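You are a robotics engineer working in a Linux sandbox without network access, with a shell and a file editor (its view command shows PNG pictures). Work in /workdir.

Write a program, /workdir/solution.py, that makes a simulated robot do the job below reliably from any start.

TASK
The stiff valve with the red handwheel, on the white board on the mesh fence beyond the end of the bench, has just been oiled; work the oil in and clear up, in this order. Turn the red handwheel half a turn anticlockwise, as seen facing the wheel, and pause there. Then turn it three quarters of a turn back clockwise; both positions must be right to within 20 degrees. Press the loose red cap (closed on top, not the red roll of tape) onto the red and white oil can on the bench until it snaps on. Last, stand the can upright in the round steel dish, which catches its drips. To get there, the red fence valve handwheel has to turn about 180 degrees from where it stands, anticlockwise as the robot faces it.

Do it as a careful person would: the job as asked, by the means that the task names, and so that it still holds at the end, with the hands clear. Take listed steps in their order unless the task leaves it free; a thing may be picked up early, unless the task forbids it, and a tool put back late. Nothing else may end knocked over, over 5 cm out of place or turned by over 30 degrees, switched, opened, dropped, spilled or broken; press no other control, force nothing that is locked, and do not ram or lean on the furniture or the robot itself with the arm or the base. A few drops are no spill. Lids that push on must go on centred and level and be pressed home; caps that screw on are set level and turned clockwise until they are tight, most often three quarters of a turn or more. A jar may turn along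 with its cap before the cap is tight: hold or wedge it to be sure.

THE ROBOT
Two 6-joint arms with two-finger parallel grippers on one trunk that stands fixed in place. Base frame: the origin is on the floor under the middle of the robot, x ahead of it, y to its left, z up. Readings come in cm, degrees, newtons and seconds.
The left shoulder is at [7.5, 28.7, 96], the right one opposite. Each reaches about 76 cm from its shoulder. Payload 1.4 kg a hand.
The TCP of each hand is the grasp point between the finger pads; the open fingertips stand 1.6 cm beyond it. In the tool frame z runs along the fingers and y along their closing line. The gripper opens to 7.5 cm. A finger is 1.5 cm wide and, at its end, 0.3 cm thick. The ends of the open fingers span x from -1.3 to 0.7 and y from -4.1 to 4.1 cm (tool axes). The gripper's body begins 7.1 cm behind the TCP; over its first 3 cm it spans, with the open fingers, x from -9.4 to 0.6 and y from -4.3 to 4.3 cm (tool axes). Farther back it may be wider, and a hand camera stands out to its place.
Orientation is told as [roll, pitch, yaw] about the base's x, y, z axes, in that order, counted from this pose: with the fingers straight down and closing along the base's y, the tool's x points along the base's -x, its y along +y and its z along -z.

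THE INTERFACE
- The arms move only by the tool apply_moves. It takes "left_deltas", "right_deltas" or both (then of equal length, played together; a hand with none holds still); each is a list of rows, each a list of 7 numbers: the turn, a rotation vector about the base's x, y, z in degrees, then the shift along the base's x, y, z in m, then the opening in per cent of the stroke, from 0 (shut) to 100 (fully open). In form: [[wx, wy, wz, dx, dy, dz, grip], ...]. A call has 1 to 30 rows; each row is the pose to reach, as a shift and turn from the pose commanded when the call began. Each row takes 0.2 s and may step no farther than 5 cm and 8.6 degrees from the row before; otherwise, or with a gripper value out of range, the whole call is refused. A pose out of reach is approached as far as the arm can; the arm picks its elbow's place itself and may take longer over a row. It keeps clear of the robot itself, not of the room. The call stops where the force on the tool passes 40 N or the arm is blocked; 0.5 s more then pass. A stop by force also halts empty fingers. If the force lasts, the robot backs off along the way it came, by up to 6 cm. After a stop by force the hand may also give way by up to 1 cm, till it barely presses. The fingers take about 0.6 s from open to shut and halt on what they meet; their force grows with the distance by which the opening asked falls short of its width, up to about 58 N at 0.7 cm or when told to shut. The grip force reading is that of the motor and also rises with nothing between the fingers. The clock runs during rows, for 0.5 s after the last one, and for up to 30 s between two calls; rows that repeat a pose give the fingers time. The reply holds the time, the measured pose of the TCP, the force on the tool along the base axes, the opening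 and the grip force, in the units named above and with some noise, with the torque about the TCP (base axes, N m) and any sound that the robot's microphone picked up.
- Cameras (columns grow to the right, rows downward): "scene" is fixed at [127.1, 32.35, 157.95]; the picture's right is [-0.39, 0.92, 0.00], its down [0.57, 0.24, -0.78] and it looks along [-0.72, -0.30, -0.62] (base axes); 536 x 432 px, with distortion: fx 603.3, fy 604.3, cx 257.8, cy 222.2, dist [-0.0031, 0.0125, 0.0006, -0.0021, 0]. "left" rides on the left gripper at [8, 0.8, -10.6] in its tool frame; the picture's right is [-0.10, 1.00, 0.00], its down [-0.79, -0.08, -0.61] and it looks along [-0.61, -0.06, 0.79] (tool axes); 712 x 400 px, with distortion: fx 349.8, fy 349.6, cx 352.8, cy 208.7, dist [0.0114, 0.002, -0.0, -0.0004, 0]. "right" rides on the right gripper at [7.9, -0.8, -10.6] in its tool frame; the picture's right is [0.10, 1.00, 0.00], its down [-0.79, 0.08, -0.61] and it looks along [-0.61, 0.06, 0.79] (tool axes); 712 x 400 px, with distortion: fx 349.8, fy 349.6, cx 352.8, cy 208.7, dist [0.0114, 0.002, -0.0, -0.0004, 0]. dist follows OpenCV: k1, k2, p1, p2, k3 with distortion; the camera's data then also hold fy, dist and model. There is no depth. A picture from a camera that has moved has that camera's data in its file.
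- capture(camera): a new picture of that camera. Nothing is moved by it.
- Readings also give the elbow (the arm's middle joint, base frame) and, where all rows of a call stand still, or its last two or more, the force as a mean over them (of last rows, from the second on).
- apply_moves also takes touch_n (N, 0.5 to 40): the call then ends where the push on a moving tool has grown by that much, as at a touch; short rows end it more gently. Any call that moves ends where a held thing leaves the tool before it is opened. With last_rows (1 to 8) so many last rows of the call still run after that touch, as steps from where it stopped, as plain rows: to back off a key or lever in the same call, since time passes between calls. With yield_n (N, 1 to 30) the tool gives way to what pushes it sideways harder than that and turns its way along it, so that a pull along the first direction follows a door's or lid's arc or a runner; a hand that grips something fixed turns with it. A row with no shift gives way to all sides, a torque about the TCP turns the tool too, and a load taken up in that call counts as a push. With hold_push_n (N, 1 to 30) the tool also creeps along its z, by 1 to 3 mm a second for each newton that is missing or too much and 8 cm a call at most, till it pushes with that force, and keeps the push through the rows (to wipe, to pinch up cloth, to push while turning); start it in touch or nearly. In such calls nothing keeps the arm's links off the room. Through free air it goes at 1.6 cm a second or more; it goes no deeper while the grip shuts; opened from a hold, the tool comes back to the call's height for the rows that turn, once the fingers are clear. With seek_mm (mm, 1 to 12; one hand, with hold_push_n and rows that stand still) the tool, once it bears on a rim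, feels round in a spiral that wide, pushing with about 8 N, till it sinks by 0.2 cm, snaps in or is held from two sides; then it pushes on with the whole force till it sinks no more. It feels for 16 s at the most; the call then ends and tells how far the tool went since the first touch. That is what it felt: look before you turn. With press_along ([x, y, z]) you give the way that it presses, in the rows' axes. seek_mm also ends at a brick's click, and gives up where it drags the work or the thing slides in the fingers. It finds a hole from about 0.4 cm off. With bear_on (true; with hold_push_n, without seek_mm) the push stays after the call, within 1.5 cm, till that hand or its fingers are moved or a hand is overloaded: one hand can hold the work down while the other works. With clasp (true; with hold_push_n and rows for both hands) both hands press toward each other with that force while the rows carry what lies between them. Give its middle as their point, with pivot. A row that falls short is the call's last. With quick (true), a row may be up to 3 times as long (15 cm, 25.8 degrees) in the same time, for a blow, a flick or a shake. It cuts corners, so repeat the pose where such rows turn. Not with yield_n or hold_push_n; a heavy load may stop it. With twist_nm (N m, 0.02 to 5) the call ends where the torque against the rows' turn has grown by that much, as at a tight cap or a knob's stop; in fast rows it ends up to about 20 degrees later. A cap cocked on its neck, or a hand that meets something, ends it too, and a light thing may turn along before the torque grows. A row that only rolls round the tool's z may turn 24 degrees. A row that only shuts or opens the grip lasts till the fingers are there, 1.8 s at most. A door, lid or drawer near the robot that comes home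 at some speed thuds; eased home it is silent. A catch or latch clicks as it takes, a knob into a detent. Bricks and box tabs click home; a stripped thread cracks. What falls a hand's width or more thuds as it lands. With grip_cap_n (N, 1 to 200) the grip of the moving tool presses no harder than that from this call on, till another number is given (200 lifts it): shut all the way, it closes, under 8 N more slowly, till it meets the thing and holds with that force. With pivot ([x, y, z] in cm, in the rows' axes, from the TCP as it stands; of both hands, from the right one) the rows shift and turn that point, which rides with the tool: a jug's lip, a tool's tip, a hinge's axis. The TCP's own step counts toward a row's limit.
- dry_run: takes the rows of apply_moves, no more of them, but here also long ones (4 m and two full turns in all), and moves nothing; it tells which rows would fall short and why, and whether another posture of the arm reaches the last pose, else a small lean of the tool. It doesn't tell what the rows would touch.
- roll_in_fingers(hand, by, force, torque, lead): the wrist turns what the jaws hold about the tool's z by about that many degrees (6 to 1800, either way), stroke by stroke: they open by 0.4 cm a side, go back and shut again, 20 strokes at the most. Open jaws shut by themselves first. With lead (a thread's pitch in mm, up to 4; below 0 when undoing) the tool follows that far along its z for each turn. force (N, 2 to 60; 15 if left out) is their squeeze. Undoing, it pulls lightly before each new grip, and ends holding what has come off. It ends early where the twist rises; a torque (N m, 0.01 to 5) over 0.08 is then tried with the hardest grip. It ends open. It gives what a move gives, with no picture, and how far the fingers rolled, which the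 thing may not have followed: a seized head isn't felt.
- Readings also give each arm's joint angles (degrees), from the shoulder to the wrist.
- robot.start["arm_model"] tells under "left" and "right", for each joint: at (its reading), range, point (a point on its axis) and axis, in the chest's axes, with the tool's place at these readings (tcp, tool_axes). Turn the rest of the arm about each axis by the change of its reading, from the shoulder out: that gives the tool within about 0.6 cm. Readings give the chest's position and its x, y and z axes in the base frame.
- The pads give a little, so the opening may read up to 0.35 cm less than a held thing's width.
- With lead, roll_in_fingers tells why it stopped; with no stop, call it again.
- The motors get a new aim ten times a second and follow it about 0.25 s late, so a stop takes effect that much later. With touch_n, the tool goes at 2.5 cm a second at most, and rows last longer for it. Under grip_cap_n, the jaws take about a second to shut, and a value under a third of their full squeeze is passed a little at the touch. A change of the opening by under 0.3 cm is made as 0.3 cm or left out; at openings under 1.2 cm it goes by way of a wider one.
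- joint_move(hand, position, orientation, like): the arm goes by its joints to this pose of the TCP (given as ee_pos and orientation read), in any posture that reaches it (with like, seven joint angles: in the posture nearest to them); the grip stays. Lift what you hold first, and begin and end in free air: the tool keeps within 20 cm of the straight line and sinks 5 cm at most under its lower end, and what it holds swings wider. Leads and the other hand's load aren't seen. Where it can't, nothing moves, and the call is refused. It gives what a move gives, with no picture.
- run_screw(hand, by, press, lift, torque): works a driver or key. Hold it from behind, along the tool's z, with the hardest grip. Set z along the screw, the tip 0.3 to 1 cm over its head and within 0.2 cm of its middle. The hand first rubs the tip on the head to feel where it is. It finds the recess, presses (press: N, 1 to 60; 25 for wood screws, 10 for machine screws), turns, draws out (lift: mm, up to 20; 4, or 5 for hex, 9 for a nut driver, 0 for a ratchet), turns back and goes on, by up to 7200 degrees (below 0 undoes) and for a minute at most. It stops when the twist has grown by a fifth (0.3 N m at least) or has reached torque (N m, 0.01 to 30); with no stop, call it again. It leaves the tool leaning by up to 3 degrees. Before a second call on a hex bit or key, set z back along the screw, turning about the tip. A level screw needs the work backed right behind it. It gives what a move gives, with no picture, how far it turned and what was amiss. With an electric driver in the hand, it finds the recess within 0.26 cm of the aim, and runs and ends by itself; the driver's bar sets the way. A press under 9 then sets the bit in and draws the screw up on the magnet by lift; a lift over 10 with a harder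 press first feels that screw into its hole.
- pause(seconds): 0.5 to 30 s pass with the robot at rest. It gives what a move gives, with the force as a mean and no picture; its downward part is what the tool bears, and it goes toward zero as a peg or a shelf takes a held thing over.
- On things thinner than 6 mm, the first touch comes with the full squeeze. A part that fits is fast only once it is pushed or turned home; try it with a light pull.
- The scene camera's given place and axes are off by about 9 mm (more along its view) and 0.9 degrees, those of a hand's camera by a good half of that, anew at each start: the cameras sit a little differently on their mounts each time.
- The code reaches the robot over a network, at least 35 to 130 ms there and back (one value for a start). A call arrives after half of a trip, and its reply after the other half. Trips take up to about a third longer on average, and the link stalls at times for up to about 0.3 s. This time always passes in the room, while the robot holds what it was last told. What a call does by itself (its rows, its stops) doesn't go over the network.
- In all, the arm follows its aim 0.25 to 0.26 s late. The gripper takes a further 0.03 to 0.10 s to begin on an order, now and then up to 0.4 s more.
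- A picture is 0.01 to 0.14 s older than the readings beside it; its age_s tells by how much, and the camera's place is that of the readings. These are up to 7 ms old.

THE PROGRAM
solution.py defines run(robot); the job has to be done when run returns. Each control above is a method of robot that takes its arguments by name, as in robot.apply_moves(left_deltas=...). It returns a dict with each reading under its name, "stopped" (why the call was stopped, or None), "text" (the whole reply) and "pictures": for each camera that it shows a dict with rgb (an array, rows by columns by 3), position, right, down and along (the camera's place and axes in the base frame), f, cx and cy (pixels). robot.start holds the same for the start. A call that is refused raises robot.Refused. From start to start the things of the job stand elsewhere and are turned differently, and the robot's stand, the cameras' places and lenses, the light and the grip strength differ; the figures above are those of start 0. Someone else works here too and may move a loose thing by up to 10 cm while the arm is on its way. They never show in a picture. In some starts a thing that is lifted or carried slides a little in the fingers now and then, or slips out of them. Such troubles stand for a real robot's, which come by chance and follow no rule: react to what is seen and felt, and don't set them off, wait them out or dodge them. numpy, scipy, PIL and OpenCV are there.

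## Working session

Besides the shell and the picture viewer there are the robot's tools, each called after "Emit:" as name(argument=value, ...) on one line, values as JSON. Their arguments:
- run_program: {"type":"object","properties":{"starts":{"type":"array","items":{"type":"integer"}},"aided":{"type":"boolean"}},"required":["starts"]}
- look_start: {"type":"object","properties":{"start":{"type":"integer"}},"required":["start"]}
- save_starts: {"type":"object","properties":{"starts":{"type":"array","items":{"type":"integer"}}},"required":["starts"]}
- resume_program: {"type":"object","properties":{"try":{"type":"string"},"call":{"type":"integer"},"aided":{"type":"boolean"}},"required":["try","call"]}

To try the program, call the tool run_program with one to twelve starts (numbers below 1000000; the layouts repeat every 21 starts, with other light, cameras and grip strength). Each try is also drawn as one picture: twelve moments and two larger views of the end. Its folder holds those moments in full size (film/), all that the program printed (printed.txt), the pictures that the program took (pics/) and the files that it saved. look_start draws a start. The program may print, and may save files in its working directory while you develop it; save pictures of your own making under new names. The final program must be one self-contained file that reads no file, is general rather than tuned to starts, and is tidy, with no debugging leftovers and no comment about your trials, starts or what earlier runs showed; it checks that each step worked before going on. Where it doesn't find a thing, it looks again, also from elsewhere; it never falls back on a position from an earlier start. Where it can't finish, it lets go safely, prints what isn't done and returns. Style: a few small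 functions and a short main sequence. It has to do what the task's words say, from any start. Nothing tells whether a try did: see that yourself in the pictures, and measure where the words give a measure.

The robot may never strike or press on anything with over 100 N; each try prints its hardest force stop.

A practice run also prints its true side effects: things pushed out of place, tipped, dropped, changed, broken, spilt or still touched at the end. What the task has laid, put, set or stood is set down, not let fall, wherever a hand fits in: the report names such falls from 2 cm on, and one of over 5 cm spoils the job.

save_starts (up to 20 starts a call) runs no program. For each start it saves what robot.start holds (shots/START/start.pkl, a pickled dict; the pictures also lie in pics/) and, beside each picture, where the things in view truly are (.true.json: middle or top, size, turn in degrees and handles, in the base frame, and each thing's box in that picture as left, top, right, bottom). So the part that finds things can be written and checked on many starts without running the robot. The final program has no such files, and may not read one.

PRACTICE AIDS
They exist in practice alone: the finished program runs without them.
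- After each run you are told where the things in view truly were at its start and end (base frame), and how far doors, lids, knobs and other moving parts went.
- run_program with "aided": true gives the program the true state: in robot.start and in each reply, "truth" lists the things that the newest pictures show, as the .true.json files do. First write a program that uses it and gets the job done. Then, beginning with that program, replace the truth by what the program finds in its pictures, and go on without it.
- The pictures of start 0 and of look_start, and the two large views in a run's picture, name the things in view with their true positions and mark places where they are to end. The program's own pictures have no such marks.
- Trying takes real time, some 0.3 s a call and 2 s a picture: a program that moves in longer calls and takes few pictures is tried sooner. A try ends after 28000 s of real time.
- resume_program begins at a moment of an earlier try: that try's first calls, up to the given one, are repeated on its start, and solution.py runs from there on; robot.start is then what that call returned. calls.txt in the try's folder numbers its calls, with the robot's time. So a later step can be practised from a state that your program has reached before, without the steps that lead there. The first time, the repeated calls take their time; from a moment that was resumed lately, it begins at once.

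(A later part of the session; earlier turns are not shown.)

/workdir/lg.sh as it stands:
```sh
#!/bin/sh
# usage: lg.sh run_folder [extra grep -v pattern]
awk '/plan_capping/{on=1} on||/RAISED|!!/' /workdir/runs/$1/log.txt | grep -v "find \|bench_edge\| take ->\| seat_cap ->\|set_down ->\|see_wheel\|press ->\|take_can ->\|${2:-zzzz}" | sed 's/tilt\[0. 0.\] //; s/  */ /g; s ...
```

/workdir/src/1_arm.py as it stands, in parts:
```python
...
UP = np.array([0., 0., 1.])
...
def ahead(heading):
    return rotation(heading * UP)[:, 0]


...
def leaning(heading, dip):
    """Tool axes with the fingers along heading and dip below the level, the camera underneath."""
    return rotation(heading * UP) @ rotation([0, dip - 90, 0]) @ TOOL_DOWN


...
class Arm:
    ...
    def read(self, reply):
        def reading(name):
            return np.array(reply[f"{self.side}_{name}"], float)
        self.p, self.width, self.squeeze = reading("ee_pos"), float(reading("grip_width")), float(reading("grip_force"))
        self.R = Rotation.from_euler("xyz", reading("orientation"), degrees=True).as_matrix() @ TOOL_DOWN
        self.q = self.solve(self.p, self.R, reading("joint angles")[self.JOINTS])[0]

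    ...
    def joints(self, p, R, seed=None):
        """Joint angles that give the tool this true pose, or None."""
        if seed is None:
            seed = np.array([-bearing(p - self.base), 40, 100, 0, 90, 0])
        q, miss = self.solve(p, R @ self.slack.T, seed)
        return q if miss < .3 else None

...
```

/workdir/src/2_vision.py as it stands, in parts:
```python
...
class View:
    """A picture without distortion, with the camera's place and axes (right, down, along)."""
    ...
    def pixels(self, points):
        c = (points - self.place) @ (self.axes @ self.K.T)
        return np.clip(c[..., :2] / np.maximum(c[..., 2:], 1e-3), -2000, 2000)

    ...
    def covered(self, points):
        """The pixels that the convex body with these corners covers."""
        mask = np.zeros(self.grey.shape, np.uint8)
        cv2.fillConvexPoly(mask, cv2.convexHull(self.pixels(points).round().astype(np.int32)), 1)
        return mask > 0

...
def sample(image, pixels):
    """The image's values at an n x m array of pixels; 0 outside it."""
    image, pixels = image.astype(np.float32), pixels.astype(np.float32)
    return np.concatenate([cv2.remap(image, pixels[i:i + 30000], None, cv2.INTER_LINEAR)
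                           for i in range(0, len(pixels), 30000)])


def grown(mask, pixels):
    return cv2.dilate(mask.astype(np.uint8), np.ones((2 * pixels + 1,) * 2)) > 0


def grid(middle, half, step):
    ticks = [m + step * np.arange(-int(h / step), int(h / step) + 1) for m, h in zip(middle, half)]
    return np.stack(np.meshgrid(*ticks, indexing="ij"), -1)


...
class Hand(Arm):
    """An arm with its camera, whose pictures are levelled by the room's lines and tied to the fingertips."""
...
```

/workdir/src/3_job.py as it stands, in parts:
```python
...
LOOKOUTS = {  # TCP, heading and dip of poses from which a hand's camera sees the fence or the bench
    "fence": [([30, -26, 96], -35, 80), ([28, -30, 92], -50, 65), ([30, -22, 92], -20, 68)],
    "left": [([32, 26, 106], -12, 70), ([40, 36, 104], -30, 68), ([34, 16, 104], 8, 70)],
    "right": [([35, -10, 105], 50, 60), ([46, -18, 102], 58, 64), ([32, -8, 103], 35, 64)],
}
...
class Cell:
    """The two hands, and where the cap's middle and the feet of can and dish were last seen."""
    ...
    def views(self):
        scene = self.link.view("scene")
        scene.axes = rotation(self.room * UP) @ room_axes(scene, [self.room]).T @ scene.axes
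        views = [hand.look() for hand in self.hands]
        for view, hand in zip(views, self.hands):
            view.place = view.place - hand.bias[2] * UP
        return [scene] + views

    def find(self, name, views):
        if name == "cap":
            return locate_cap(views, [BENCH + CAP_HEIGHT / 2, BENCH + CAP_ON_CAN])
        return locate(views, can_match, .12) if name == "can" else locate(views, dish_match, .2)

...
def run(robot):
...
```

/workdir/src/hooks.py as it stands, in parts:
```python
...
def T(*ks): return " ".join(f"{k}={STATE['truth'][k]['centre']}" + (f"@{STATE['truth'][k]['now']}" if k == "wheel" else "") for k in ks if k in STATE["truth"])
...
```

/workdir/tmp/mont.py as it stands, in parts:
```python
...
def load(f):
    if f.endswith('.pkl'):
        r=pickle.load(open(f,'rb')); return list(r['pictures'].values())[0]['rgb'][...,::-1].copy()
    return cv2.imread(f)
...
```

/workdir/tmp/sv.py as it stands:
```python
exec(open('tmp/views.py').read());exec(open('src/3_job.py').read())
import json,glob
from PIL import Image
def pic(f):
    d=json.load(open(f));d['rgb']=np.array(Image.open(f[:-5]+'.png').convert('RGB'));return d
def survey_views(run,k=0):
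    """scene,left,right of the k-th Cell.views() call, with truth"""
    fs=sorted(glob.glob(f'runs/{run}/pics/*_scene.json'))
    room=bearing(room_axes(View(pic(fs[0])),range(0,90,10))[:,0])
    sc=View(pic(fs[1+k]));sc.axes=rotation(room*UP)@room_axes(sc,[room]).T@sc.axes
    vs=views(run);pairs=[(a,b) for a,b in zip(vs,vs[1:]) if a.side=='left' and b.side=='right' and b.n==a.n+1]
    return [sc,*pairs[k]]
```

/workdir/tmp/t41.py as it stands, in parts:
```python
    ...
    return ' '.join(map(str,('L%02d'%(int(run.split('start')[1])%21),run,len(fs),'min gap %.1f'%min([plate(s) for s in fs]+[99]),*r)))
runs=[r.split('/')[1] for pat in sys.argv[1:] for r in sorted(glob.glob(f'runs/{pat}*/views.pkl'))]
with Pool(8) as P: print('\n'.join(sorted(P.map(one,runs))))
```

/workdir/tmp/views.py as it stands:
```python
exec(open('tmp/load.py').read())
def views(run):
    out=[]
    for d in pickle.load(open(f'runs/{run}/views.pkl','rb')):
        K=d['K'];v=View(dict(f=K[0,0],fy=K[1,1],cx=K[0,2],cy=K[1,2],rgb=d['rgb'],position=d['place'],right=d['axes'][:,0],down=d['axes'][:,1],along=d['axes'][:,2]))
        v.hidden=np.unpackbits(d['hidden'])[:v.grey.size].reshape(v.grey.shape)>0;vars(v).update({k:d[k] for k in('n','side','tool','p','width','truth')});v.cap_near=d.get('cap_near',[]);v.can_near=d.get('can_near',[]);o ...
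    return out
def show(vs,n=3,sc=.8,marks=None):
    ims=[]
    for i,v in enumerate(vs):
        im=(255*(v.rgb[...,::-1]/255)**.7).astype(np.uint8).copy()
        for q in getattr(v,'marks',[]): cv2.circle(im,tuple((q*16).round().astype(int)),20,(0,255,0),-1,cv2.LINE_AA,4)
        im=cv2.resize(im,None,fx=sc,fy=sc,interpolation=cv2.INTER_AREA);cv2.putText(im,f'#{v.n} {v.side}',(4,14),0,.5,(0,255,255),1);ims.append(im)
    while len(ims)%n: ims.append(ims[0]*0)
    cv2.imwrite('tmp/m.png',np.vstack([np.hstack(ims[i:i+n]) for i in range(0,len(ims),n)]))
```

```bash
cd /workdir; ./lg.sh 028_start62 "can_seat" | tail -42; tail -32 runs/028_start62/moves.txt | sed 's/  */ /g' | cut -c1-170;  grep -h "carry_can" runs/028_start23/log.txt | cut -c1-100
```

```text
 70.3 #49 carry_can | can=[64.5, 16.1, 83.2] dish=[57.7, 33.4, 74.1]
 73.1 #52 carry_can | can=[65.9, 19.4, 83.0] dish=[57.7, 33.4, 74.1]
 74.2 #53 carry_can | can=[67.2, 22.7, 83.1] dish=[57.7, 33.4, 74.1]
 75.2 #54 carry_can | can=[68.4, 26.1, 83.1] dish=[57.7, 33.4, 74.1]
 76.2 #55 carry_can | can=[69.7, 29.7, 83.1] dish=[57.7, 33.4, 74.1]
 77.2 #56 carry_can | can=[70.9, 33.1, 83.1] dish=[57.7, 33.4, 74.1]
 78.3 #57 carry_can | can=[70.7, 33.1, 80.6] dish=[57.7, 33.4, 74.1]
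 85.9 #66 bear_down | l p[71.34 33.13 83.44] w6.5 push3 | cap=[70.0, 4.9, 74.3] can=[71.0, 33.1, 80.1]
 88.3 #68 grip | l p[71.38 33.2 83.56] w7.49 push0 | cap=[70.0, 4.9, 74.3] can=[71.0, 33.1, 80.1]
 91.4 #70 withdraw | l p[67. 32.88 94.16] w7.49 push0 | cap=[70.0, 4.9, 74.3] can=[71.0, 33.1, 80.1]
 95.5 #75 plan_capping -> (left, Grasp(h-20 dip35 z0.9), [69. 40. 72.]) | 
 109.8 #85 can_near -> [71.58 33.03 72.23] | can=[71.0, 33.1, 80.1]
 119.2 #92 grip | l p[71.24 32.97 83.44] w6.46 push0 | cap=[70.0, 4.9, 74.3] can=[71.0, 33.0, 80.1]
 122.1 #95 carry_can | can=[70.9, 33.0, 82.8] dish=[57.7, 33.4, 74.1]
 123.1 #96 carry_can | can=[69.5, 34.3, 82.9] dish=[57.7, 33.4, 74.1]
 124.4 #97 carry_can | can=[68.1, 35.8, 82.9] dish=[57.7, 33.4, 74.1]
 127.2 #100 carry_can | can=[68.0, 35.9, 80.9] dish=[57.7, 33.4, 74.1]
 134.9 #109 bear_down | l p[68.29 35.9 83.38] w6.46 push3 | cap=[70.0, 4.9, 74.3] can=[68.1, 35.9, 80.1]
 137.4 #111 grip | l p[68.21 35.91 83.33] w7.49 push0 | cap=[70.0, 4.9, 74.3] can=[68.1, 35.9, 80.1]
 140.5 #113 withdraw | l p[63.62 35.35 93.68] w7.49 push0 | cap=[70.0, 4.9, 74.3] can=[68.1, 35.9, 80.1]
 150.5 #123 plan_capping -> (left, Grasp(h-20 dip35 z0.9), None) | 
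 167.9 #132 cap_near -> Cap([70.56 4.25 74.75] m0.94) | cap=[70.0, 4.9, 74.3]
 173.8 #136 grip | l p[70.31 4.3 75.79] w6.46 push0 | cap=[69.9, 4.7, 74.3] can=[68.1, 35.9, 80.1]
 177.4 #139 cap_near -> Cap([66.18 5.9 92.12] tilt[ 2.59 -1.12] m0.96) | cap=[65.8, 6.3, 91.6]
 185.1 #146 cap_near -> Cap([58.96 35.72 94.12] tilt[0.01 0.17] m0.95) | cap=[58.6, 35.9, 93.8]
 185.1 #146 can_near -> [68.86 35.81 72.2 ] | can=[68.1, 35.9, 80.1]
 190.2 #151 cap_near -> Cap([68.94 35.87 90. ] tilt[ 0.11 -0.19] m0.95) | cap=[68.5, 36.1, 89.7]
 190.2 #151 can_near | can=[68.1, 35.9, 80.1]
 198.0 #160 bear_down | l p[68.82 35.74 88.62] w6.46 push4 | cap=[68.5, 35.9, 87.5] can=[68.2, 35.9, 80.1]
 204.2 !! heard: snap
 204.2 !! stopped in row 2 (left hand): the arm was blocked; the commanded pose is now the measured 
 204.2 #166 bear_down RAISED Failed('stopped in row 2 (left hand): the arm was blocked; the commanded pose is now the measured one')
 205.8 #167 grip | l p[68.89 35.89 88.63] w7.46 push0 | cap=[68.2, 35.9, 87.3] can=[68.2, 35.9, 80.1]
 208.5 #169 withdraw | l p[63.58 35.41 93.82] w7.46 push0 | cap=[68.2, 35.9, 87.3] can=[68.2, 35.9, 80.1]
 224.0 #186 cap_near -> Cap([68.46 36.06 87.61] m0.92) | cap=[68.2, 35.9, 87.3]
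 231.4 #191 grip | l p[68.18 36.11 83.53] w6.5 push0 | cap=[68.2, 36.0, 87.3] can=[68.2, 36.0, 80.1]
 235.7 #197 carry_can | can=[67.9, 36.1, 85.2] dish=[57.4, 33.6, 74.1]
 240.0 #203 carry_can | can=[56.5, 30.7, 86.0] dish=[57.4, 33.6, 74.1]
 243.4 #209 carry_can | can=[56.6, 30.6, 82.6] dish=[57.4, 33.6, 74.1]
 251.0 #218 bear_down | l p[56.32 30.76 85.14] w6.5 push3 | cap=[56.5, 30.9, 88.7] can=[56.4, 31.0, 81.5]
 253.5 #220 grip | l p[56.32 30.84 85.17] w7.49 push0 | cap=[56.4, 31.0, 88.7] can=[56.4, 31.0, 81.5]
 256.5 #222 withdraw | l p[50.58 30.46 94.08] w7.49 push0 | cap=[56.4, 31.0, 88.7] can=[56.4, 31.0, 81.5]
176 215.7 r 1 [34.86, -10.17, 104.95] e94 w 7.49 g 0.2 F [3. 2. 2.] push 0.0 cap=[68.2, 35.9, 87.3] can=[68.2, 35.9, 80.1]
180 220.0 l 12 [63.6, 35.32, 95.64] e97 w 7.46 g 0.1 F [-4. 0. 0.] push 0.0 cap=[68.2, 35.9, 87.3] can=[68.2, 35.9, 80.1]
184 223.2 l 3 [62.91, 35.36, 91.07] e105 w 7.46 g 0.0 F [ 0. -0. 2.] push 0.0 cap=[68.2, 35.9, 87.3] can=[68.2, 35.9, 80.1]
185 224.0 l 1 [62.95, 35.41, 90.71] e105 w 7.46 g 0.1 F [1. 0. 2.] push 0.0 cap=[68.2, 35.9, 87.3] can=[68.2, 35.9, 80.1]
187 225.7 l 4 [63.74, 35.33, 83.58] e105 w 7.46 g 0.0 F [-5. 0. -0.] push 0.0 cap=[68.2, 35.9, 87.3] can=[68.2, 35.9, 80.1]
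188 226.5 l 1 [64.16, 35.52, 84.06] e104 w 7.46 g 0.0 F [-4. -1. 2.] push 0.0 cap=[68.2, 35.9, 87.3] can=[68.2, 35.9, 80.1]
189 228.1 l 5 [68.27, 35.97, 83.86] e91 w 7.46 g 0.0 F [-6. -1. 0.] push 0.0 cap=[68.2, 35.9, 87.3] can=[68.2, 35.9, 80.1]
190 229.0 l 1 [68.15, 36.1, 83.55] e91 w 7.46 g 0.1 F [-5. -1. -1.] push 0.0 cap=[68.2, 35.9, 87.3] can=[68.2, 35.9, 80.1]
191 231.4 l 7 [68.18, 36.11, 83.53] e91 w 6.5 g 42.4 F [-4. -1. 2.] push 0.0 cap=[68.2, 36.0, 87.3] can=[68.2, 36.0, 80.1]
193 233.2 l 5 [67.99, 36.2, 87.56] e89 w 6.5 g 42.0 F [-0. -0. -6.] push -2.5 cap=[68.0, 36.2, 91.1] can=[67.9, 36.1, 83.9]
194 234.1 l 1 [67.84, 36.11, 88.09] e89 w 6.5 g 41.9 F [ 4. 0. -8.] push -2.5 cap=[67.9, 36.1, 91.5] can=[67.7, 36.1, 84.3]
195 234.9 l 1 [67.93, 36.09, 88.67] e89 w 6.5 g 41.8 F [ 1. -1. -5.] push -2.5 cap=[67.9, 36.1, 92.2] can=[67.8, 36.0, 84.9]
196 235.7 l 1 [68.04, 36.13, 88.92] e89 w 6.5 g 42.5 F [ 0. -0. -6.] push -2.5 cap=[68.0, 36.1, 92.4] can=[67.9, 36.1, 85.2]
201 239.2 l 7 [56.68, 30.86, 89.77] e125 w 6.5 g 42.2 F [ 8. 1. -5.] push -2.5 cap=[56.6, 31.0, 93.4] can=[56.7, 31.0, 86.2]
202 240.0 l 1 [56.5, 30.56, 89.57] e126 w 6.5 g 41.7 F [ 3. 1. -2.] push -2.5 cap=[56.4, 30.7, 93.2] can=[56.5, 30.7, 86.0]
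207 242.6 l 2 [56.65, 30.56, 87.33] e127 w 6.5 g 42.4 F [ 1. -0. 0.] push -2.5 cap=[56.6, 30.6, 90.7] can=[56.7, 30.6, 83.5]
208 243.4 l 1 [56.52, 30.6, 86.38] e127 w 6.5 g 41.4 F [-2. -1. -1.] push -2.5 cap=[56.6, 30.6, 89.8] can=[56.6, 30.6, 82.6]
210 244.4 l 1 [56.45, 30.62, 86.29] e127 w 6.5 g 42.1 F [ 1. -1. -3.] push -2.5 cap=[56.5, 30.6, 89.6] can=[56.5, 30.6, 82.4]
211 245.2 l 1 [56.37, 30.69, 86.18] e127 w 6.5 g 42.0 F [-1. -0. -4.] push -1.8 cap=[56.4, 30.6, 89.5] can=[56.4, 30.6, 82.3]
212 246.1 l 1 [56.19, 30.73, 85.91] e127 w 6.5 g 41.6 F [-0. -0. -1.] push -1.1 cap=[56.3, 30.8, 89.3] can=[56.2, 30.8, 82.1]
213 246.9 l 1 [56.21, 30.78, 85.68] e127 w 6.5 g 42.1 F [ 1. 0. -0.] push -0.7 cap=[56.3, 30.9, 89.1] can=[56.2, 30.9, 81.9]
214 247.7 l 1 [56.16, 30.82, 85.3] e127 w 6.5 g 41.5 F [2. 0. 1.] push -0.2 cap=[56.3, 31.0, 88.8] can=[56.2, 31.0, 81.5]
215 248.5 l 1 [56.32, 30.79, 85.24] e127 w 6.5 g 41.7 F [-1. 1. 2.] push -0.0 cap=[56.4, 30.9, 88.7] can=[56.4, 31.0, 81.5]
216 249.3 l 1 [56.34, 30.77, 85.22] e127 w 6.5 g 41.8 F [0. 0. 2.] push 0.7 cap=[56.5, 30.9, 88.7] can=[56.4, 31.0, 81.5]
217 250.2 l 1 [56.34, 30.7, 85.19] e127 w 6.5 g 41.9 F [-1. -0. 4.] push 1.4 cap=[56.5, 30.9, 88.7] can=[56.4, 31.0, 81.5]
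218 251.0 l 1 [56.32, 30.76, 85.14] e127 w 6.5 g 42.2 F [-2. -0. 3.] push 2.1 cap=[56.5, 30.9, 88.7] can=[56.4, 31.0, 81.5]
219 251.8 l 1 [56.33, 30.87, 85.2] e128 w 6.5 g 41.9 F [-0. -0. 1.] push 0.0 cap=[56.5, 30.9, 88.7] can=[56.4, 31.0, 81.5]
220 253.5 l 4 [56.32, 30.84, 85.17] e128 w 7.49 g 0.1 F [-2. 1. 2.] push 0.0 cap=[56.4, 31.0, 88.7] can=[56.4, 31.0, 81.5]
221 255.1 l 5 [50.81, 30.46, 86.9] e140 w 7.49 g 0.1 F [ 6. 1. -4.] push 0.0 cap=[56.4, 31.0, 88.7] can=[56.4, 31.0, 81.5]
222 256.5 l 4 [50.58, 30.46, 94.08] e134 w 7.49 g 0.0 F [-0. 1. -3.] push 0.0 cap=[56.4, 31.0, 88.7] can=[56.4, 31.0, 81.5]
223 259.1 l 10 [31.81, 26.04, 105.16] e96 w 7.49 g 0.1 F [-3. 2. -5.] push 0.0 cap=[56.4, 31.0, 88.7] can=[56.4, 31.0, 81.5]
224 260.0 r 1 [34.84, -10.23, 104.92] e94 w 7.49 g 0.0 F [1. 1. 0.] push 0.0 cap=[56.4, 31.0, 88.7] can=[56.4, 31.0, 81.5]
  91.8 #85 carry_can -> None  | can=[57.0, 11.1, 82.5] dish=[52.8, 28.3, 74.1]
  94.4 #90 carry_can -> None  | can=[56.2, 14.5, 82.7] dish=[52.8, 28.3, 74.1]
  96.9 #95 carry_can -> None  | can=[56.1, 15.0, 85.6] dish=[52.8, 28.3, 74.1]
 100.5 #100 carry_can -> None  | can=[52.8, 27.4, 85.9] dish=[52.8, 28.3, 74.1]
 103.7 #106 carry_can -> None  | can=[52.6, 27.4, 82.7] dish=[52.8, 28.3, 74.1]
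```

```bash
cd /workdir; grep "find \|plan_capping\|RAISED\|bench_edge\|take ->" runs/028_start62/log.txt | sed 's/  */ /g' | cut -c1-150; ./lg.sh 028_start62 | head -12
```

```text
 8.0 #7 find cap -> [70.88 7.36 74.3 ] | can=[64.4, 11.9, 80.1] dish=[57.7, 33.4, 74.1]
 8.0 #7 find can -> [64.45 13.18 72. ] | can=[64.4, 11.9, 80.1] dish=[57.7, 33.4, 74.1]
 8.0 #7 find dish -> [57.71 33.88 72. ] | can=[64.4, 11.9, 80.1] dish=[57.7, 33.4, 74.1]
 8.0 #7 bench_edge -> None | 
 8.0 #7 bench_edge -> [65.31 1.62 72. ] | 
 8.0 #7 plan_capping -> (left, Grasp(h1 dip35 z0.9), [61.45 20.68 72. ]) | 
 19.5 #11 find can -> [65.03 14.48 72. ] | cap=[70.0, 4.9, 74.3] can=[64.4, 11.9, 80.1] dish=[57.7, 33.4, 74.1]
 31.2 #19 take -> None | l p[64.78 11.6 83.66] w6.46 push0 | cap=[70.0, 4.9, 74.3] can=[64.5, 12.1, 80.1]
 33.3 #21 carry_can RAISED Failed('stopped in row 1 (left hand): the held thing left the tool; the commanded pose is now the measured one')
 41.6 #29 find cap -> [71.12 7.4 74.3 ] | cap=[70.0, 4.9, 74.3] can=[63.5, 12.4, 80.1] dish=[57.7, 33.4, 74.1]
 41.6 #29 find can -> [63.52 13.65 72. ] | cap=[70.0, 4.9, 74.3] can=[63.5, 12.4, 80.1] dish=[57.7, 33.4, 74.1]
 41.6 #29 find dish -> [57.5 33.68 72. ] | cap=[70.0, 4.9, 74.3] can=[63.5, 12.4, 80.1] dish=[57.7, 33.4, 74.1]
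 41.6 #29 bench_edge -> None | 
 41.6 #29 bench_edge -> [65.54 1.66 72. ] | 
 41.6 #29 plan_capping -> (left, Grasp(h-19 dip35 z0.9), [71.02 34.65 72. ]) | 
 51.9 #33 find can -> [64.5 15.5 72. ] | cap=[70.0, 4.9, 74.3] can=[63.5, 12.4, 80.1] dish=[57.7, 33.4, 74.1]
 66.4 #45 take -> None | l p[63.87 12.09 83.54] w6.5 push0 | cap=[70.0, 4.9, 74.3] can=[63.4, 12.3, 80.1]
 95.5 #75 find cap -> [69.99 6.33 74.3 ] | cap=[70.0, 4.9, 74.3] can=[71.0, 33.1, 80.1] dish=[57.7, 33.4, 74.1]
 95.5 #75 find can -> [72. 37. 72.] | cap=[70.0, 4.9, 74.3] can=[71.0, 33.1, 80.1] dish=[57.7, 33.4, 74.1]
 95.5 #75 find dish -> [57.1 32.93 72. ] | cap=[70.0, 4.9, 74.3] can=[71.0, 33.1, 80.1] dish=[57.7, 33.4, 74.1]
 95.5 #75 bench_edge -> None | 
 95.5 #75 bench_edge -> [65.46 1.66 72. ] | 
 95.5 #75 plan_capping -> (left, Grasp(h-20 dip35 z0.9), [69. 40. 72.]) | 
 103.3 #79 find can -> [72. 37. 72.] | cap=[70.0, 4.9, 74.3] can=[71.0, 33.1, 80.1] dish=[57.7, 33.4, 74.1]
 119.2 #92 take -> None | l p[71.24 32.97 83.44] w6.46 push0 | cap=[70.0, 4.9, 74.3] can=[71.0, 33.0, 80.1]
 144.3 #118 find cap -> [69.92 6.4 74.3 ] | cap=[70.0, 4.9, 74.3] can=[68.1, 35.9, 80.1] dish=[57.6, 33.4, 74.1]
 144.3 #118 find can -> None | cap=[70.0, 4.9, 74.3] can=[68.1, 35.9, 80.1] dish=[57.6, 33.4, 74.1]
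 144.3 #118 find dish -> [56.7 32.98 72. ] | cap=[70.0, 4.9, 74.3] can=[68.1, 35.9, 80.1] dish=[57.6, 33.4, 74.1]
 150.5 #123 find cap -> [70.23 6.67 74.3 ] | cap=[70.0, 4.9, 74.3] can=[68.1, 35.9, 80.1] dish=[57.6, 33.4, 74.1]
 150.5 #123 find can -> [68.28 39.04 72. ] | cap=[70.0, 4.9, 74.3] can=[68.1, 35.9, 80.1] dish=[57.6, 33.4, 74.1]
 150.5 #123 find dish -> [58.15 34.07 72. ] | cap=[70.0, 4.9, 74.3] can=[68.1, 35.9, 80.1] dish=[57.6, 33.4, 74.1]
 150.5 #123 bench_edge -> None | 
 150.5 #123 bench_edge -> [65.53 1.82 72. ] | 
 150.5 #123 plan_capping -> (left, Grasp(h-20 dip35 z0.9), None) | 
 160.8 #127 find cap -> [70.24 6.79 74.3 ] | cap=[70.0, 4.9, 74.3] can=[68.1, 35.9, 80.1] dish=[57.6, 33.4, 74.1]
 160.8 #127 find can -> [68. 39. 72.] | cap=[70.0, 4.9, 74.3] can=[68.1, 35.9, 80.1] dish=[57.6, 33.4, 74.1]
 173.8 #136 take -> None | l p[70.31 4.3 75.79] w6.46 push0 | cap=[69.9, 4.7, 74.3] can=[68.1, 35.9, 80.1]
 181.5 #143 find can -> [68. 39. 72.] | cap=[58.7, 35.7, 93.1] can=[68.1, 35.9, 80.1] dish=[57.6, 33.4, 74.1]
 204.2 #166 bear_down RAISED Failed('stopped in row 2 (left hand): the arm was blocked; the commanded pose is now the measured one')
 213.3 #174 find cap -> [68.38 38.73 87.3 ] | cap=[68.2, 35.9, 87.3] can=[68.2, 35.9, 80.1] dish=[57.6, 33.4, 74.1]
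 215.7 #179 find dish -> [56.55 33.25 72. ] | cap=[68.2, 35.9, 87.3] can=[68.2, 35.9, 80.1] dish=[57.6, 33.4, 74.1]
 220.0 #183 find can -> None | cap=[68.2, 35.9, 87.3] can=[68.2, 35.9, 80.1] dish=[57.6, 33.4, 74.1]
 231.4 #191 take -> None | l p[68.18 36.11 83.53] w6.5 push0 | cap=[68.2, 36.0, 87.3] can=[68.2, 36.0, 80.1]
 235.7 #200 find dish -> None | cap=[68.0, 36.1, 92.4] can=[67.9, 36.1, 85.2] dish=[57.4, 33.6, 74.1]
 240.0 #206 find dish -> [55.25 31.17 72. ] | cap=[56.4, 30.7, 93.2] can=[56.5, 30.7, 86.0] dish=[57.4, 33.6, 74.1]
 260.0 #227 find cap -> [57.22 31.17 87.3 ] | cap=[56.4, 31.0, 88.7] can=[56.4, 31.0, 81.5] dish=[57.4, 33.6, 74.1]
 8.0 #7 plan_capping -> (left, Grasp(h1 dip35 z0.9), [61.45 20.68 72. ]) | 
 23.6 #14 can_near -> [64.97 11.69 72.2 ] | can=[64.4, 11.9, 80.1]
 31.2 #19 grip | l p[64.78 11.6 83.66] w6.46 push0 | cap=[70.0, 4.9, 74.3] can=[64.5, 12.1, 80.1]
 31.2 #19 can_seat -> [35.89 2.68 0. ] | can=[64.5, 12.1, 80.1]
 33.3 !! stopped in row 1 (left hand): the held thing left the tool; the commanded pose is now the 
 33.3 #21 carry_can RAISED Failed('stopped in row 1 (left hand): the held thing left the tool; the commanded pose is now the measured one')
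 35.1 #22 grip | l p[65.45 11.49 86.82] w7.49 push0 | cap=[70.0, 4.9, 74.3] can=[63.5, 12.4, 80.1]
 37.8 #24 withdraw | l p[61.23 12.82 93.64] w7.49 push0 | cap=[70.0, 4.9, 74.3] can=[63.5, 12.4, 80.1]
 41.6 #29 plan_capping -> (left, Grasp(h-19 dip35 z0.9), [71.02 34.65 72. ]) | 
 57.3 #38 can_near -> [64.08 12.08 72.2 ] | can=[63.5, 12.4, 80.1]
 66.4 #45 grip | l p[63.87 12.09 83.54] w6.5 push0 | cap=[70.0, 4.9, 74.3] can=[63.4, 12.3, 80.1]
 66.4 #45 can_seat -> [36.11 2.65 0. ] | can=[63.4, 12.3, 80.1]
```

```bash
cd /workdir; cat > tmp/a.py <<'E'
exec(open('tmp/sv.py').read())
out=[]
for k in (0,2,4,6):
    V=survey_views('028_start62',k)
    for v in V[1:]:
        v.marks=v.pixels(np.array([57.7,33.4,76.15])+[7.35*ahead(a) for a in range(0,360,20)]);out.append(v)
show(out,2,.9)
E
python tmp/a.py
```

```text
(no output)
```

View /workdir/tmp/m.png

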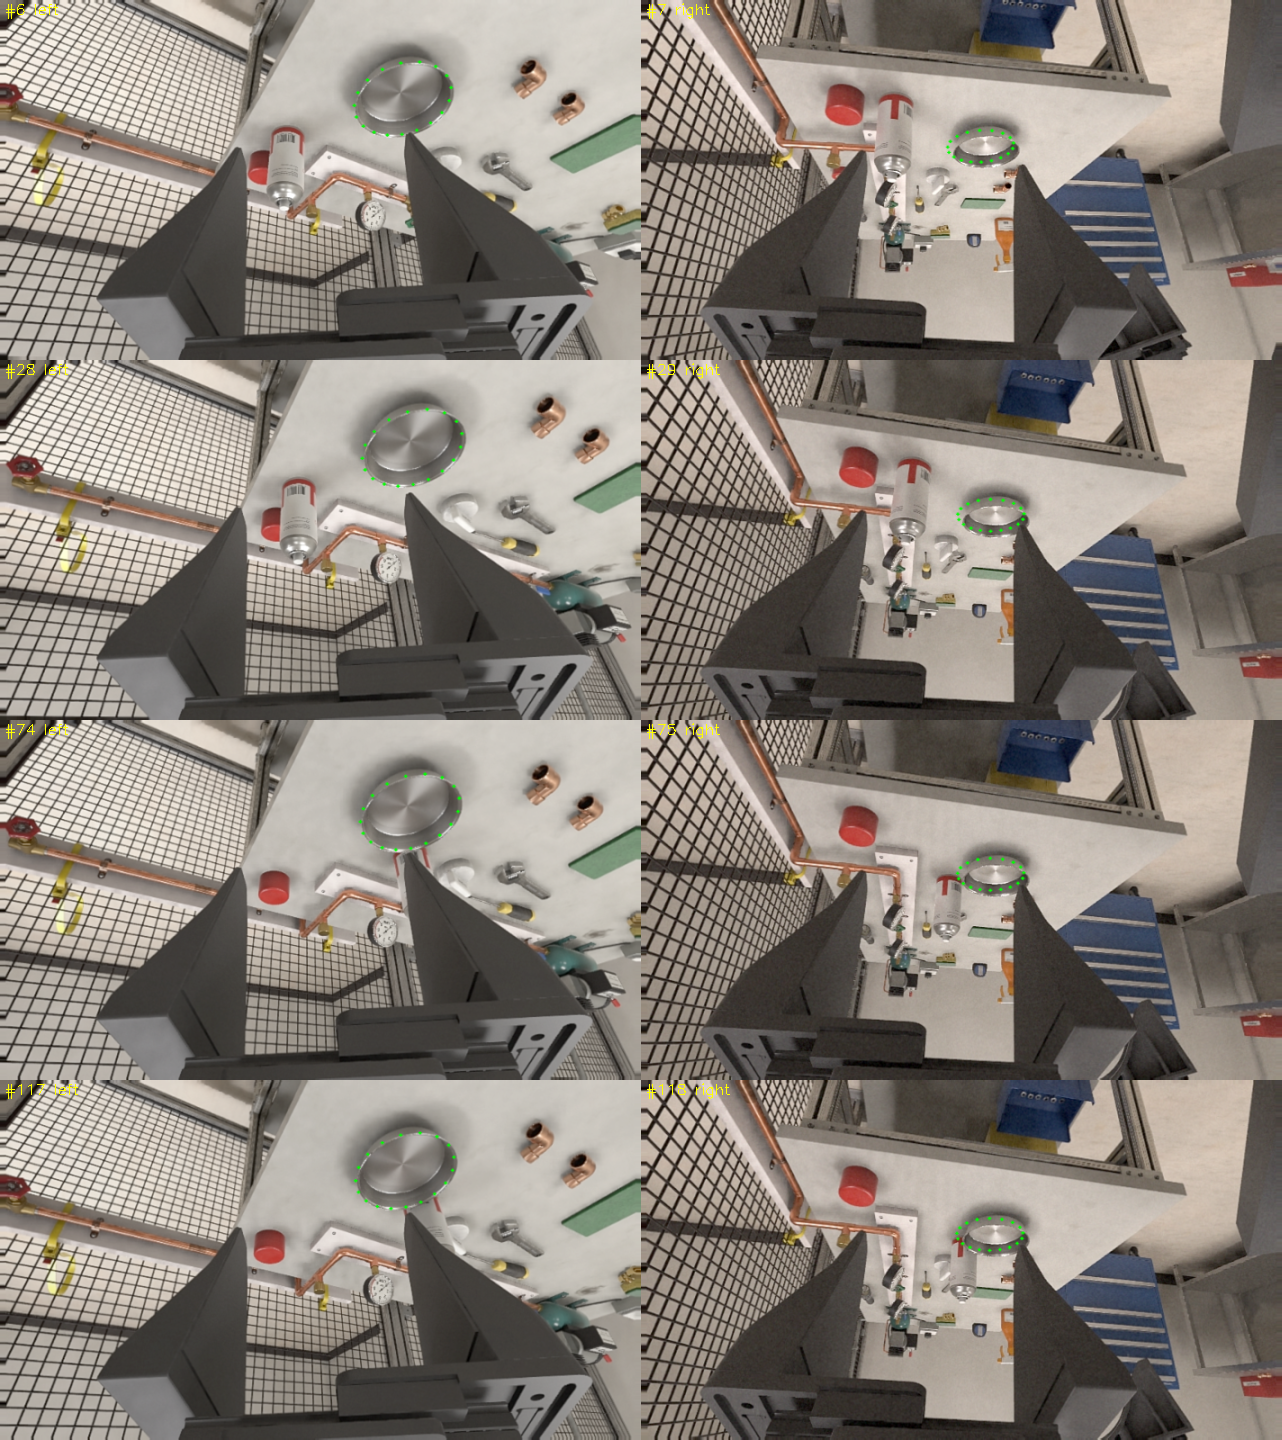

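```bash
cd /workdir; cat > tmp/t43.py <<'E'
exec(open('tmp/sv.py').read())
from multiprocessing import Pool
def one(run):
    V=survey_views(run);T=V[2].truth;w=np.array(T['wheel']['centre'])
    t=dict(cap=w+[25.6,39.8,5.9],can=np.array(T['can']['centre']),dish=np.array(T['dish']['centre']))
    c=Cell.__new__(Cell);s=f'L{int(run.split("start")[1])%21:02d} '
    for n in t:
        s+=f'| {n} '
        for vs in [[v] for v in V]+[V]:
            p=c.find(n,vs);s+='    -     ' if p is None else '%4.1f,%4.1f '%tuple((p-t[n])[:2])
    return s
runs=[r.split('/')[1] for pat in sys.argv[1:] for r in sorted(glob.glob(f'runs/{pat}*/views.pkl'))]
with Pool(2) as P: print('\n'.join(sorted(P.map(one,runs))))
E
time python tmp/t43.py 026 027
```

```text
L00 | cap  1.7, 0.1     -     -1.0, 0.6  1.1, 0.4 | can  1.2,-0.3     -     -0.3, 0.7 -0.0, 0.0 | dish  1.3,-0.8  0.3, 0.2     -     -0.2,-0.1 
L01 | cap     -     -0.0,-0.4  0.6, 1.1 -0.5, 0.1 | can     -      0.6,-0.3  1.1, 1.7  0.4, 0.4 | dish -0.2,-0.7  0.8,-0.2     -      0.3,-0.2 
L02 | cap     -         -     -0.2, 0.1 -0.5, 0.1 | can -1.2,-0.6  0.8,-0.1  0.3, 0.4  0.1, 0.2 | dish -0.8,-0.8     -         -     -0.2,-0.3 
L03 | cap -0.0, 1.5     -      0.4, 0.4 -0.2, 0.2 | can     -      0.5,-0.5  1.0, 1.0  0.3, 0.1 | dish  0.8, 1.3     -         -      0.5, 0.7 
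L04 | cap -0.4,-0.0     -      0.8, 0.9  0.2, 0.5 | can -0.6,-0.2  0.4,-0.2  1.4, 1.3  0.2, 0.2 | dish -0.6, 0.2     -         -      0.3, 0.1 
L05 | cap  0.6, 1.4 -0.1,-0.2 -0.3,-0.3 -0.2, 0.1 | can  0.7, 1.1  0.7,-0.4  0.2, 0.1  0.2, 0.3 | dish  1.1, 1.4     -         -      0.9, 0.7 
L06 | cap -1.7, 0.4     -      0.3,-0.4 -1.1,-0.8 | can -1.5, 0.2 -0.0,-0.3  1.0, 0.2 -0.3,-0.2 | dish     -      0.2,-0.4  0.7,-0.4 -0.1,-0.1 
L06 | cap -2.0,-1.3     -      0.0, 0.3 -1.2,-0.4 | can -2.0,-1.3  1.0, 0.2  0.5, 0.7 -0.0, 0.3 | dish     -      0.7, 0.1  0.2, 0.1 -0.1,-0.0 
L07 | cap     -     -0.4, 0.1  0.9, 1.3  0.1, 0.1 | can     -      0.3,-0.1  1.3, 1.9  0.4, 0.4 | dish  0.8,-0.3     -         -      0.4,-0.0 
L08 | cap  0.4,-0.3 -0.7,-0.3  0.9, 1.9 -0.1, 0.3 | can  0.2,-0.3 -0.3,-0.3  1.2, 2.7  0.1, 0.4 | dish     -         -         -     -0.4,-1.0 
L09 | cap  0.1,-0.9  0.7, 0.3     -      0.8,-0.0 | can -0.5,-1.3  1.0, 0.2 -0.0,-1.8  0.9,-0.3 | dish     -         -         -      0.2,-0.8 
L10 | cap -0.7,-1.4  0.7,-0.1 -0.1,-0.5 -0.4,-0.5 | can -0.8,-1.3  0.7,-0.3  0.2,-0.3 -0.5,-0.6 | dish -0.6,-1.1     -         -     -0.3,-0.7 
L11 | cap -1.6, 0.2     -     -0.3, 0.0 -1.3,-0.1 | can -1.4, 0.1  1.1,-0.4  0.1, 0.1 -0.2, 0.1 | dish -1.6, 0.2  0.4,-0.3     -     -0.4, 0.0 
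L12 | cap -1.5, 0.3     -      0.5, 0.4 -0.6, 0.3 | can -1.7, 0.4  0.8,-0.6  0.8, 0.4 -0.1, 0.1 | dish -1.5, 0.5     -         -      0.1, 0.1 
L13 | cap     -      0.4,-0.3 -0.4, 0.6 -0.2, 0.3 | can  0.0,-0.2  0.5,-0.2 -0.0, 1.3 -0.2, 0.4 | dish  0.0, 0.3     -         -     -0.3, 0.0 
L14 | cap     -         -      0.5, 1.3  0.5, 1.0 | can     -      0.3,-0.2  0.8, 1.8  0.0, 0.6 | dish  0.7, 0.6  0.2, 0.1     -      0.1, 0.6 
L15 | cap  0.1, 0.4 -0.2, 0.6 -0.1, 0.4  0.0, 0.5 | can     -      0.4, 0.7  0.4, 0.7  0.3, 0.6 | dish     -         -         -     -0.1, 0.3 
L16 | cap  0.9,-0.9     -     -0.4, 0.7  0.4,-0.0 | can  0.4,-1.1  1.4,-0.1 -0.1, 0.9  0.3,-0.2 | dish  0.2,-1.4  1.2, 0.6     -     -0.3,-0.5 
L17 | cap     -         -      1.0, 3.0  0.1, 2.1 | can  2.2,-0.0  1.2, 0.5  1.2, 3.5  0.7, 1.8 | dish  1.8,-0.3  0.8, 0.2     -      0.6, 0.9 
L18 | cap -1.6,-0.1 -0.3,-0.2  0.3,-0.1 -0.8,-0.1 | can -1.9,-0.6  0.1,-0.1  0.6, 0.4 -0.1, 0.0 | dish -1.5,-0.2     -         -      0.1,-0.1 
L19 | cap     -      0.2, 0.1 -0.1, 0.2 -0.2, 0.1 | can  0.0,-1.6  0.5,-0.1  0.0, 0.4 -0.2,-0.0 | dish -0.1,-1.1     -         -     -0.0,-0.3 
L20 | cap     -         -      0.9, 2.4  0.9, 2.4 | can  0.6, 0.6  1.1, 0.6  1.1, 2.6  0.4, 1.4 | dish  0.3, 0.1     -         -      0.3, 0.7 
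real	1m11.546s
user	1m52.145s
sys	0m14.540s
```

```bash
cd /workdir; cat > tmp/t44.py <<'E'
exec(open('tmp/sv.py').read())
st=pickle.load(open('shots/0/start.pkl','rb'))
class Rb: start=st
H={s:Hand(Rb,s,45) for s in('left','right')}
g=grid([60,22,72],[22,32,0],2)[:,:,0]
n=(g[...,0]+g[...,1])/2**.5; region=(n>50)&(n<74)&(g[...,0]<77)&(g[...,1]<52)&(g[...,1]>-5)
def foot(side,p,hd,dip):
    h=H[side];v=View(st['pictures'][side]);R=leaning(hd,dip);p=np.array(p,float)
    v.axes=R@h.R.T@v.axes;v.place=p-v.axes@h.tcp_in_camera
    f=h.FINGER+[0,3.75,0]
    for part in (f,f*[1,-1,1],h.RAIL): v.hidden|=grown(v.covered(p+part@R.T),4)
    ok=np.all([sample(~v.hidden,v.pixels(g+z*UP))>.9 for z in (0,4)],0)
    q=h.joints(p,R);m=None if q is None else np.minimum(q-h.low,h.high-q).min()
    return ok,m,v.place
if __name__=='__main__':
  for side in H:
    for L in LOOKOUTS[side]:
        ok,m,pl=foot(side,*L);print(side,L,'%.2f'%ok[region].mean(),m,pl)
  res=[]
  for x,y,z,hd,dip in product((30,35,40),(8,16,26,38),(100,104,108,112),(-30,-15,0,15),(56,60,64,68)):
    if H['left'].joints(np.array([x,y,z],float),leaning(hd,dip)) is None: continue
    ok,m,pl=foot('left',[x,y,z],hd,dip)
    if m>4: res.append((ok[region].mean(),x,y,z,hd,dip,m,pl))
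  for y in (8,16,26,38):
    for r in sorted([r for r in res if r[2]==y],key=lambda r:-r[0])[:4]: print('%.2f'%r[0],r[1:6],'%.0f'%r[6],r[7])
E
time python tmp/t44.py
```

```text
left ([32, 26, 106], -12, 70) 0.81 13.353966150751248 [ 21.32  28.94 113.19]
left ([40, 36, 104], -30, 68) 0.69 14.355592370487727 [ 30.54  42.22 110.8 ]
left ([34, 16, 104], 8, 70) 0.83 14.654791533984167 [ 22.96  15.11 111.19]
right ([35, -10, 105], 50, 60) 0.93 27.51560710982828 [ 27.67 -19.88 110.33]
right ([46, -18, 102], 58, 64) 0.75 18.229875687833953 [ 40.33 -28.47 108.18]
right ([32, -8, 103], 35, 64) 0.85 28.181262216625022 [ 22.69 -15.42 109.18]
0.94 (30, 8, 104, 15, 64) 11 [ 18.48   5.59 109.99]
0.92 (30, 8, 100, 15, 56) 24 [ 17.78   5.41 104.3 ]
0.92 (30, 8, 100, 15, 60) 22 [ 18.1    5.49 105.16]
0.92 (30, 8, 104, 15, 60) 13 [ 18.1    5.49 109.16]
0.94 (30, 16, 104, 15, 64) 16 [ 18.48  13.59 109.99]
0.93 (30, 16, 104, 15, 68) 13 [ 18.91  13.71 110.8 ]
0.93 (30, 16, 100, 15, 60) 27 [ 18.1   13.49 105.16]
0.91 (30, 16, 100, 15, 64) 25 [ 18.48  13.59 105.99]
0.94 (30, 26, 104, 15, 68) 17 [ 18.91  23.71 110.8 ]
0.92 (30, 26, 108, 15, 68) 8 [ 18.91  23.71 114.8 ]
0.92 (30, 26, 100, 15, 64) 29 [ 18.48  23.59 105.99]
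0.92 (30, 26, 104, 15, 64) 20 [ 18.48  23.59 109.99]
0.91 (30, 38, 104, 15, 68) 19 [ 18.91  35.71 110.8 ]
0.90 (30, 38, 100, 15, 64) 32 [ 18.48  35.59 105.99]
0.90 (30, 38, 100, 15, 68) 28 [ 18.91  35.71 106.8 ]
0.89 (30, 38, 108, 15, 68) 10 [ 18.91  35.71 114.8 ]
real	0m18.777s
user	0m16.653s
sys	0m2.590s
```

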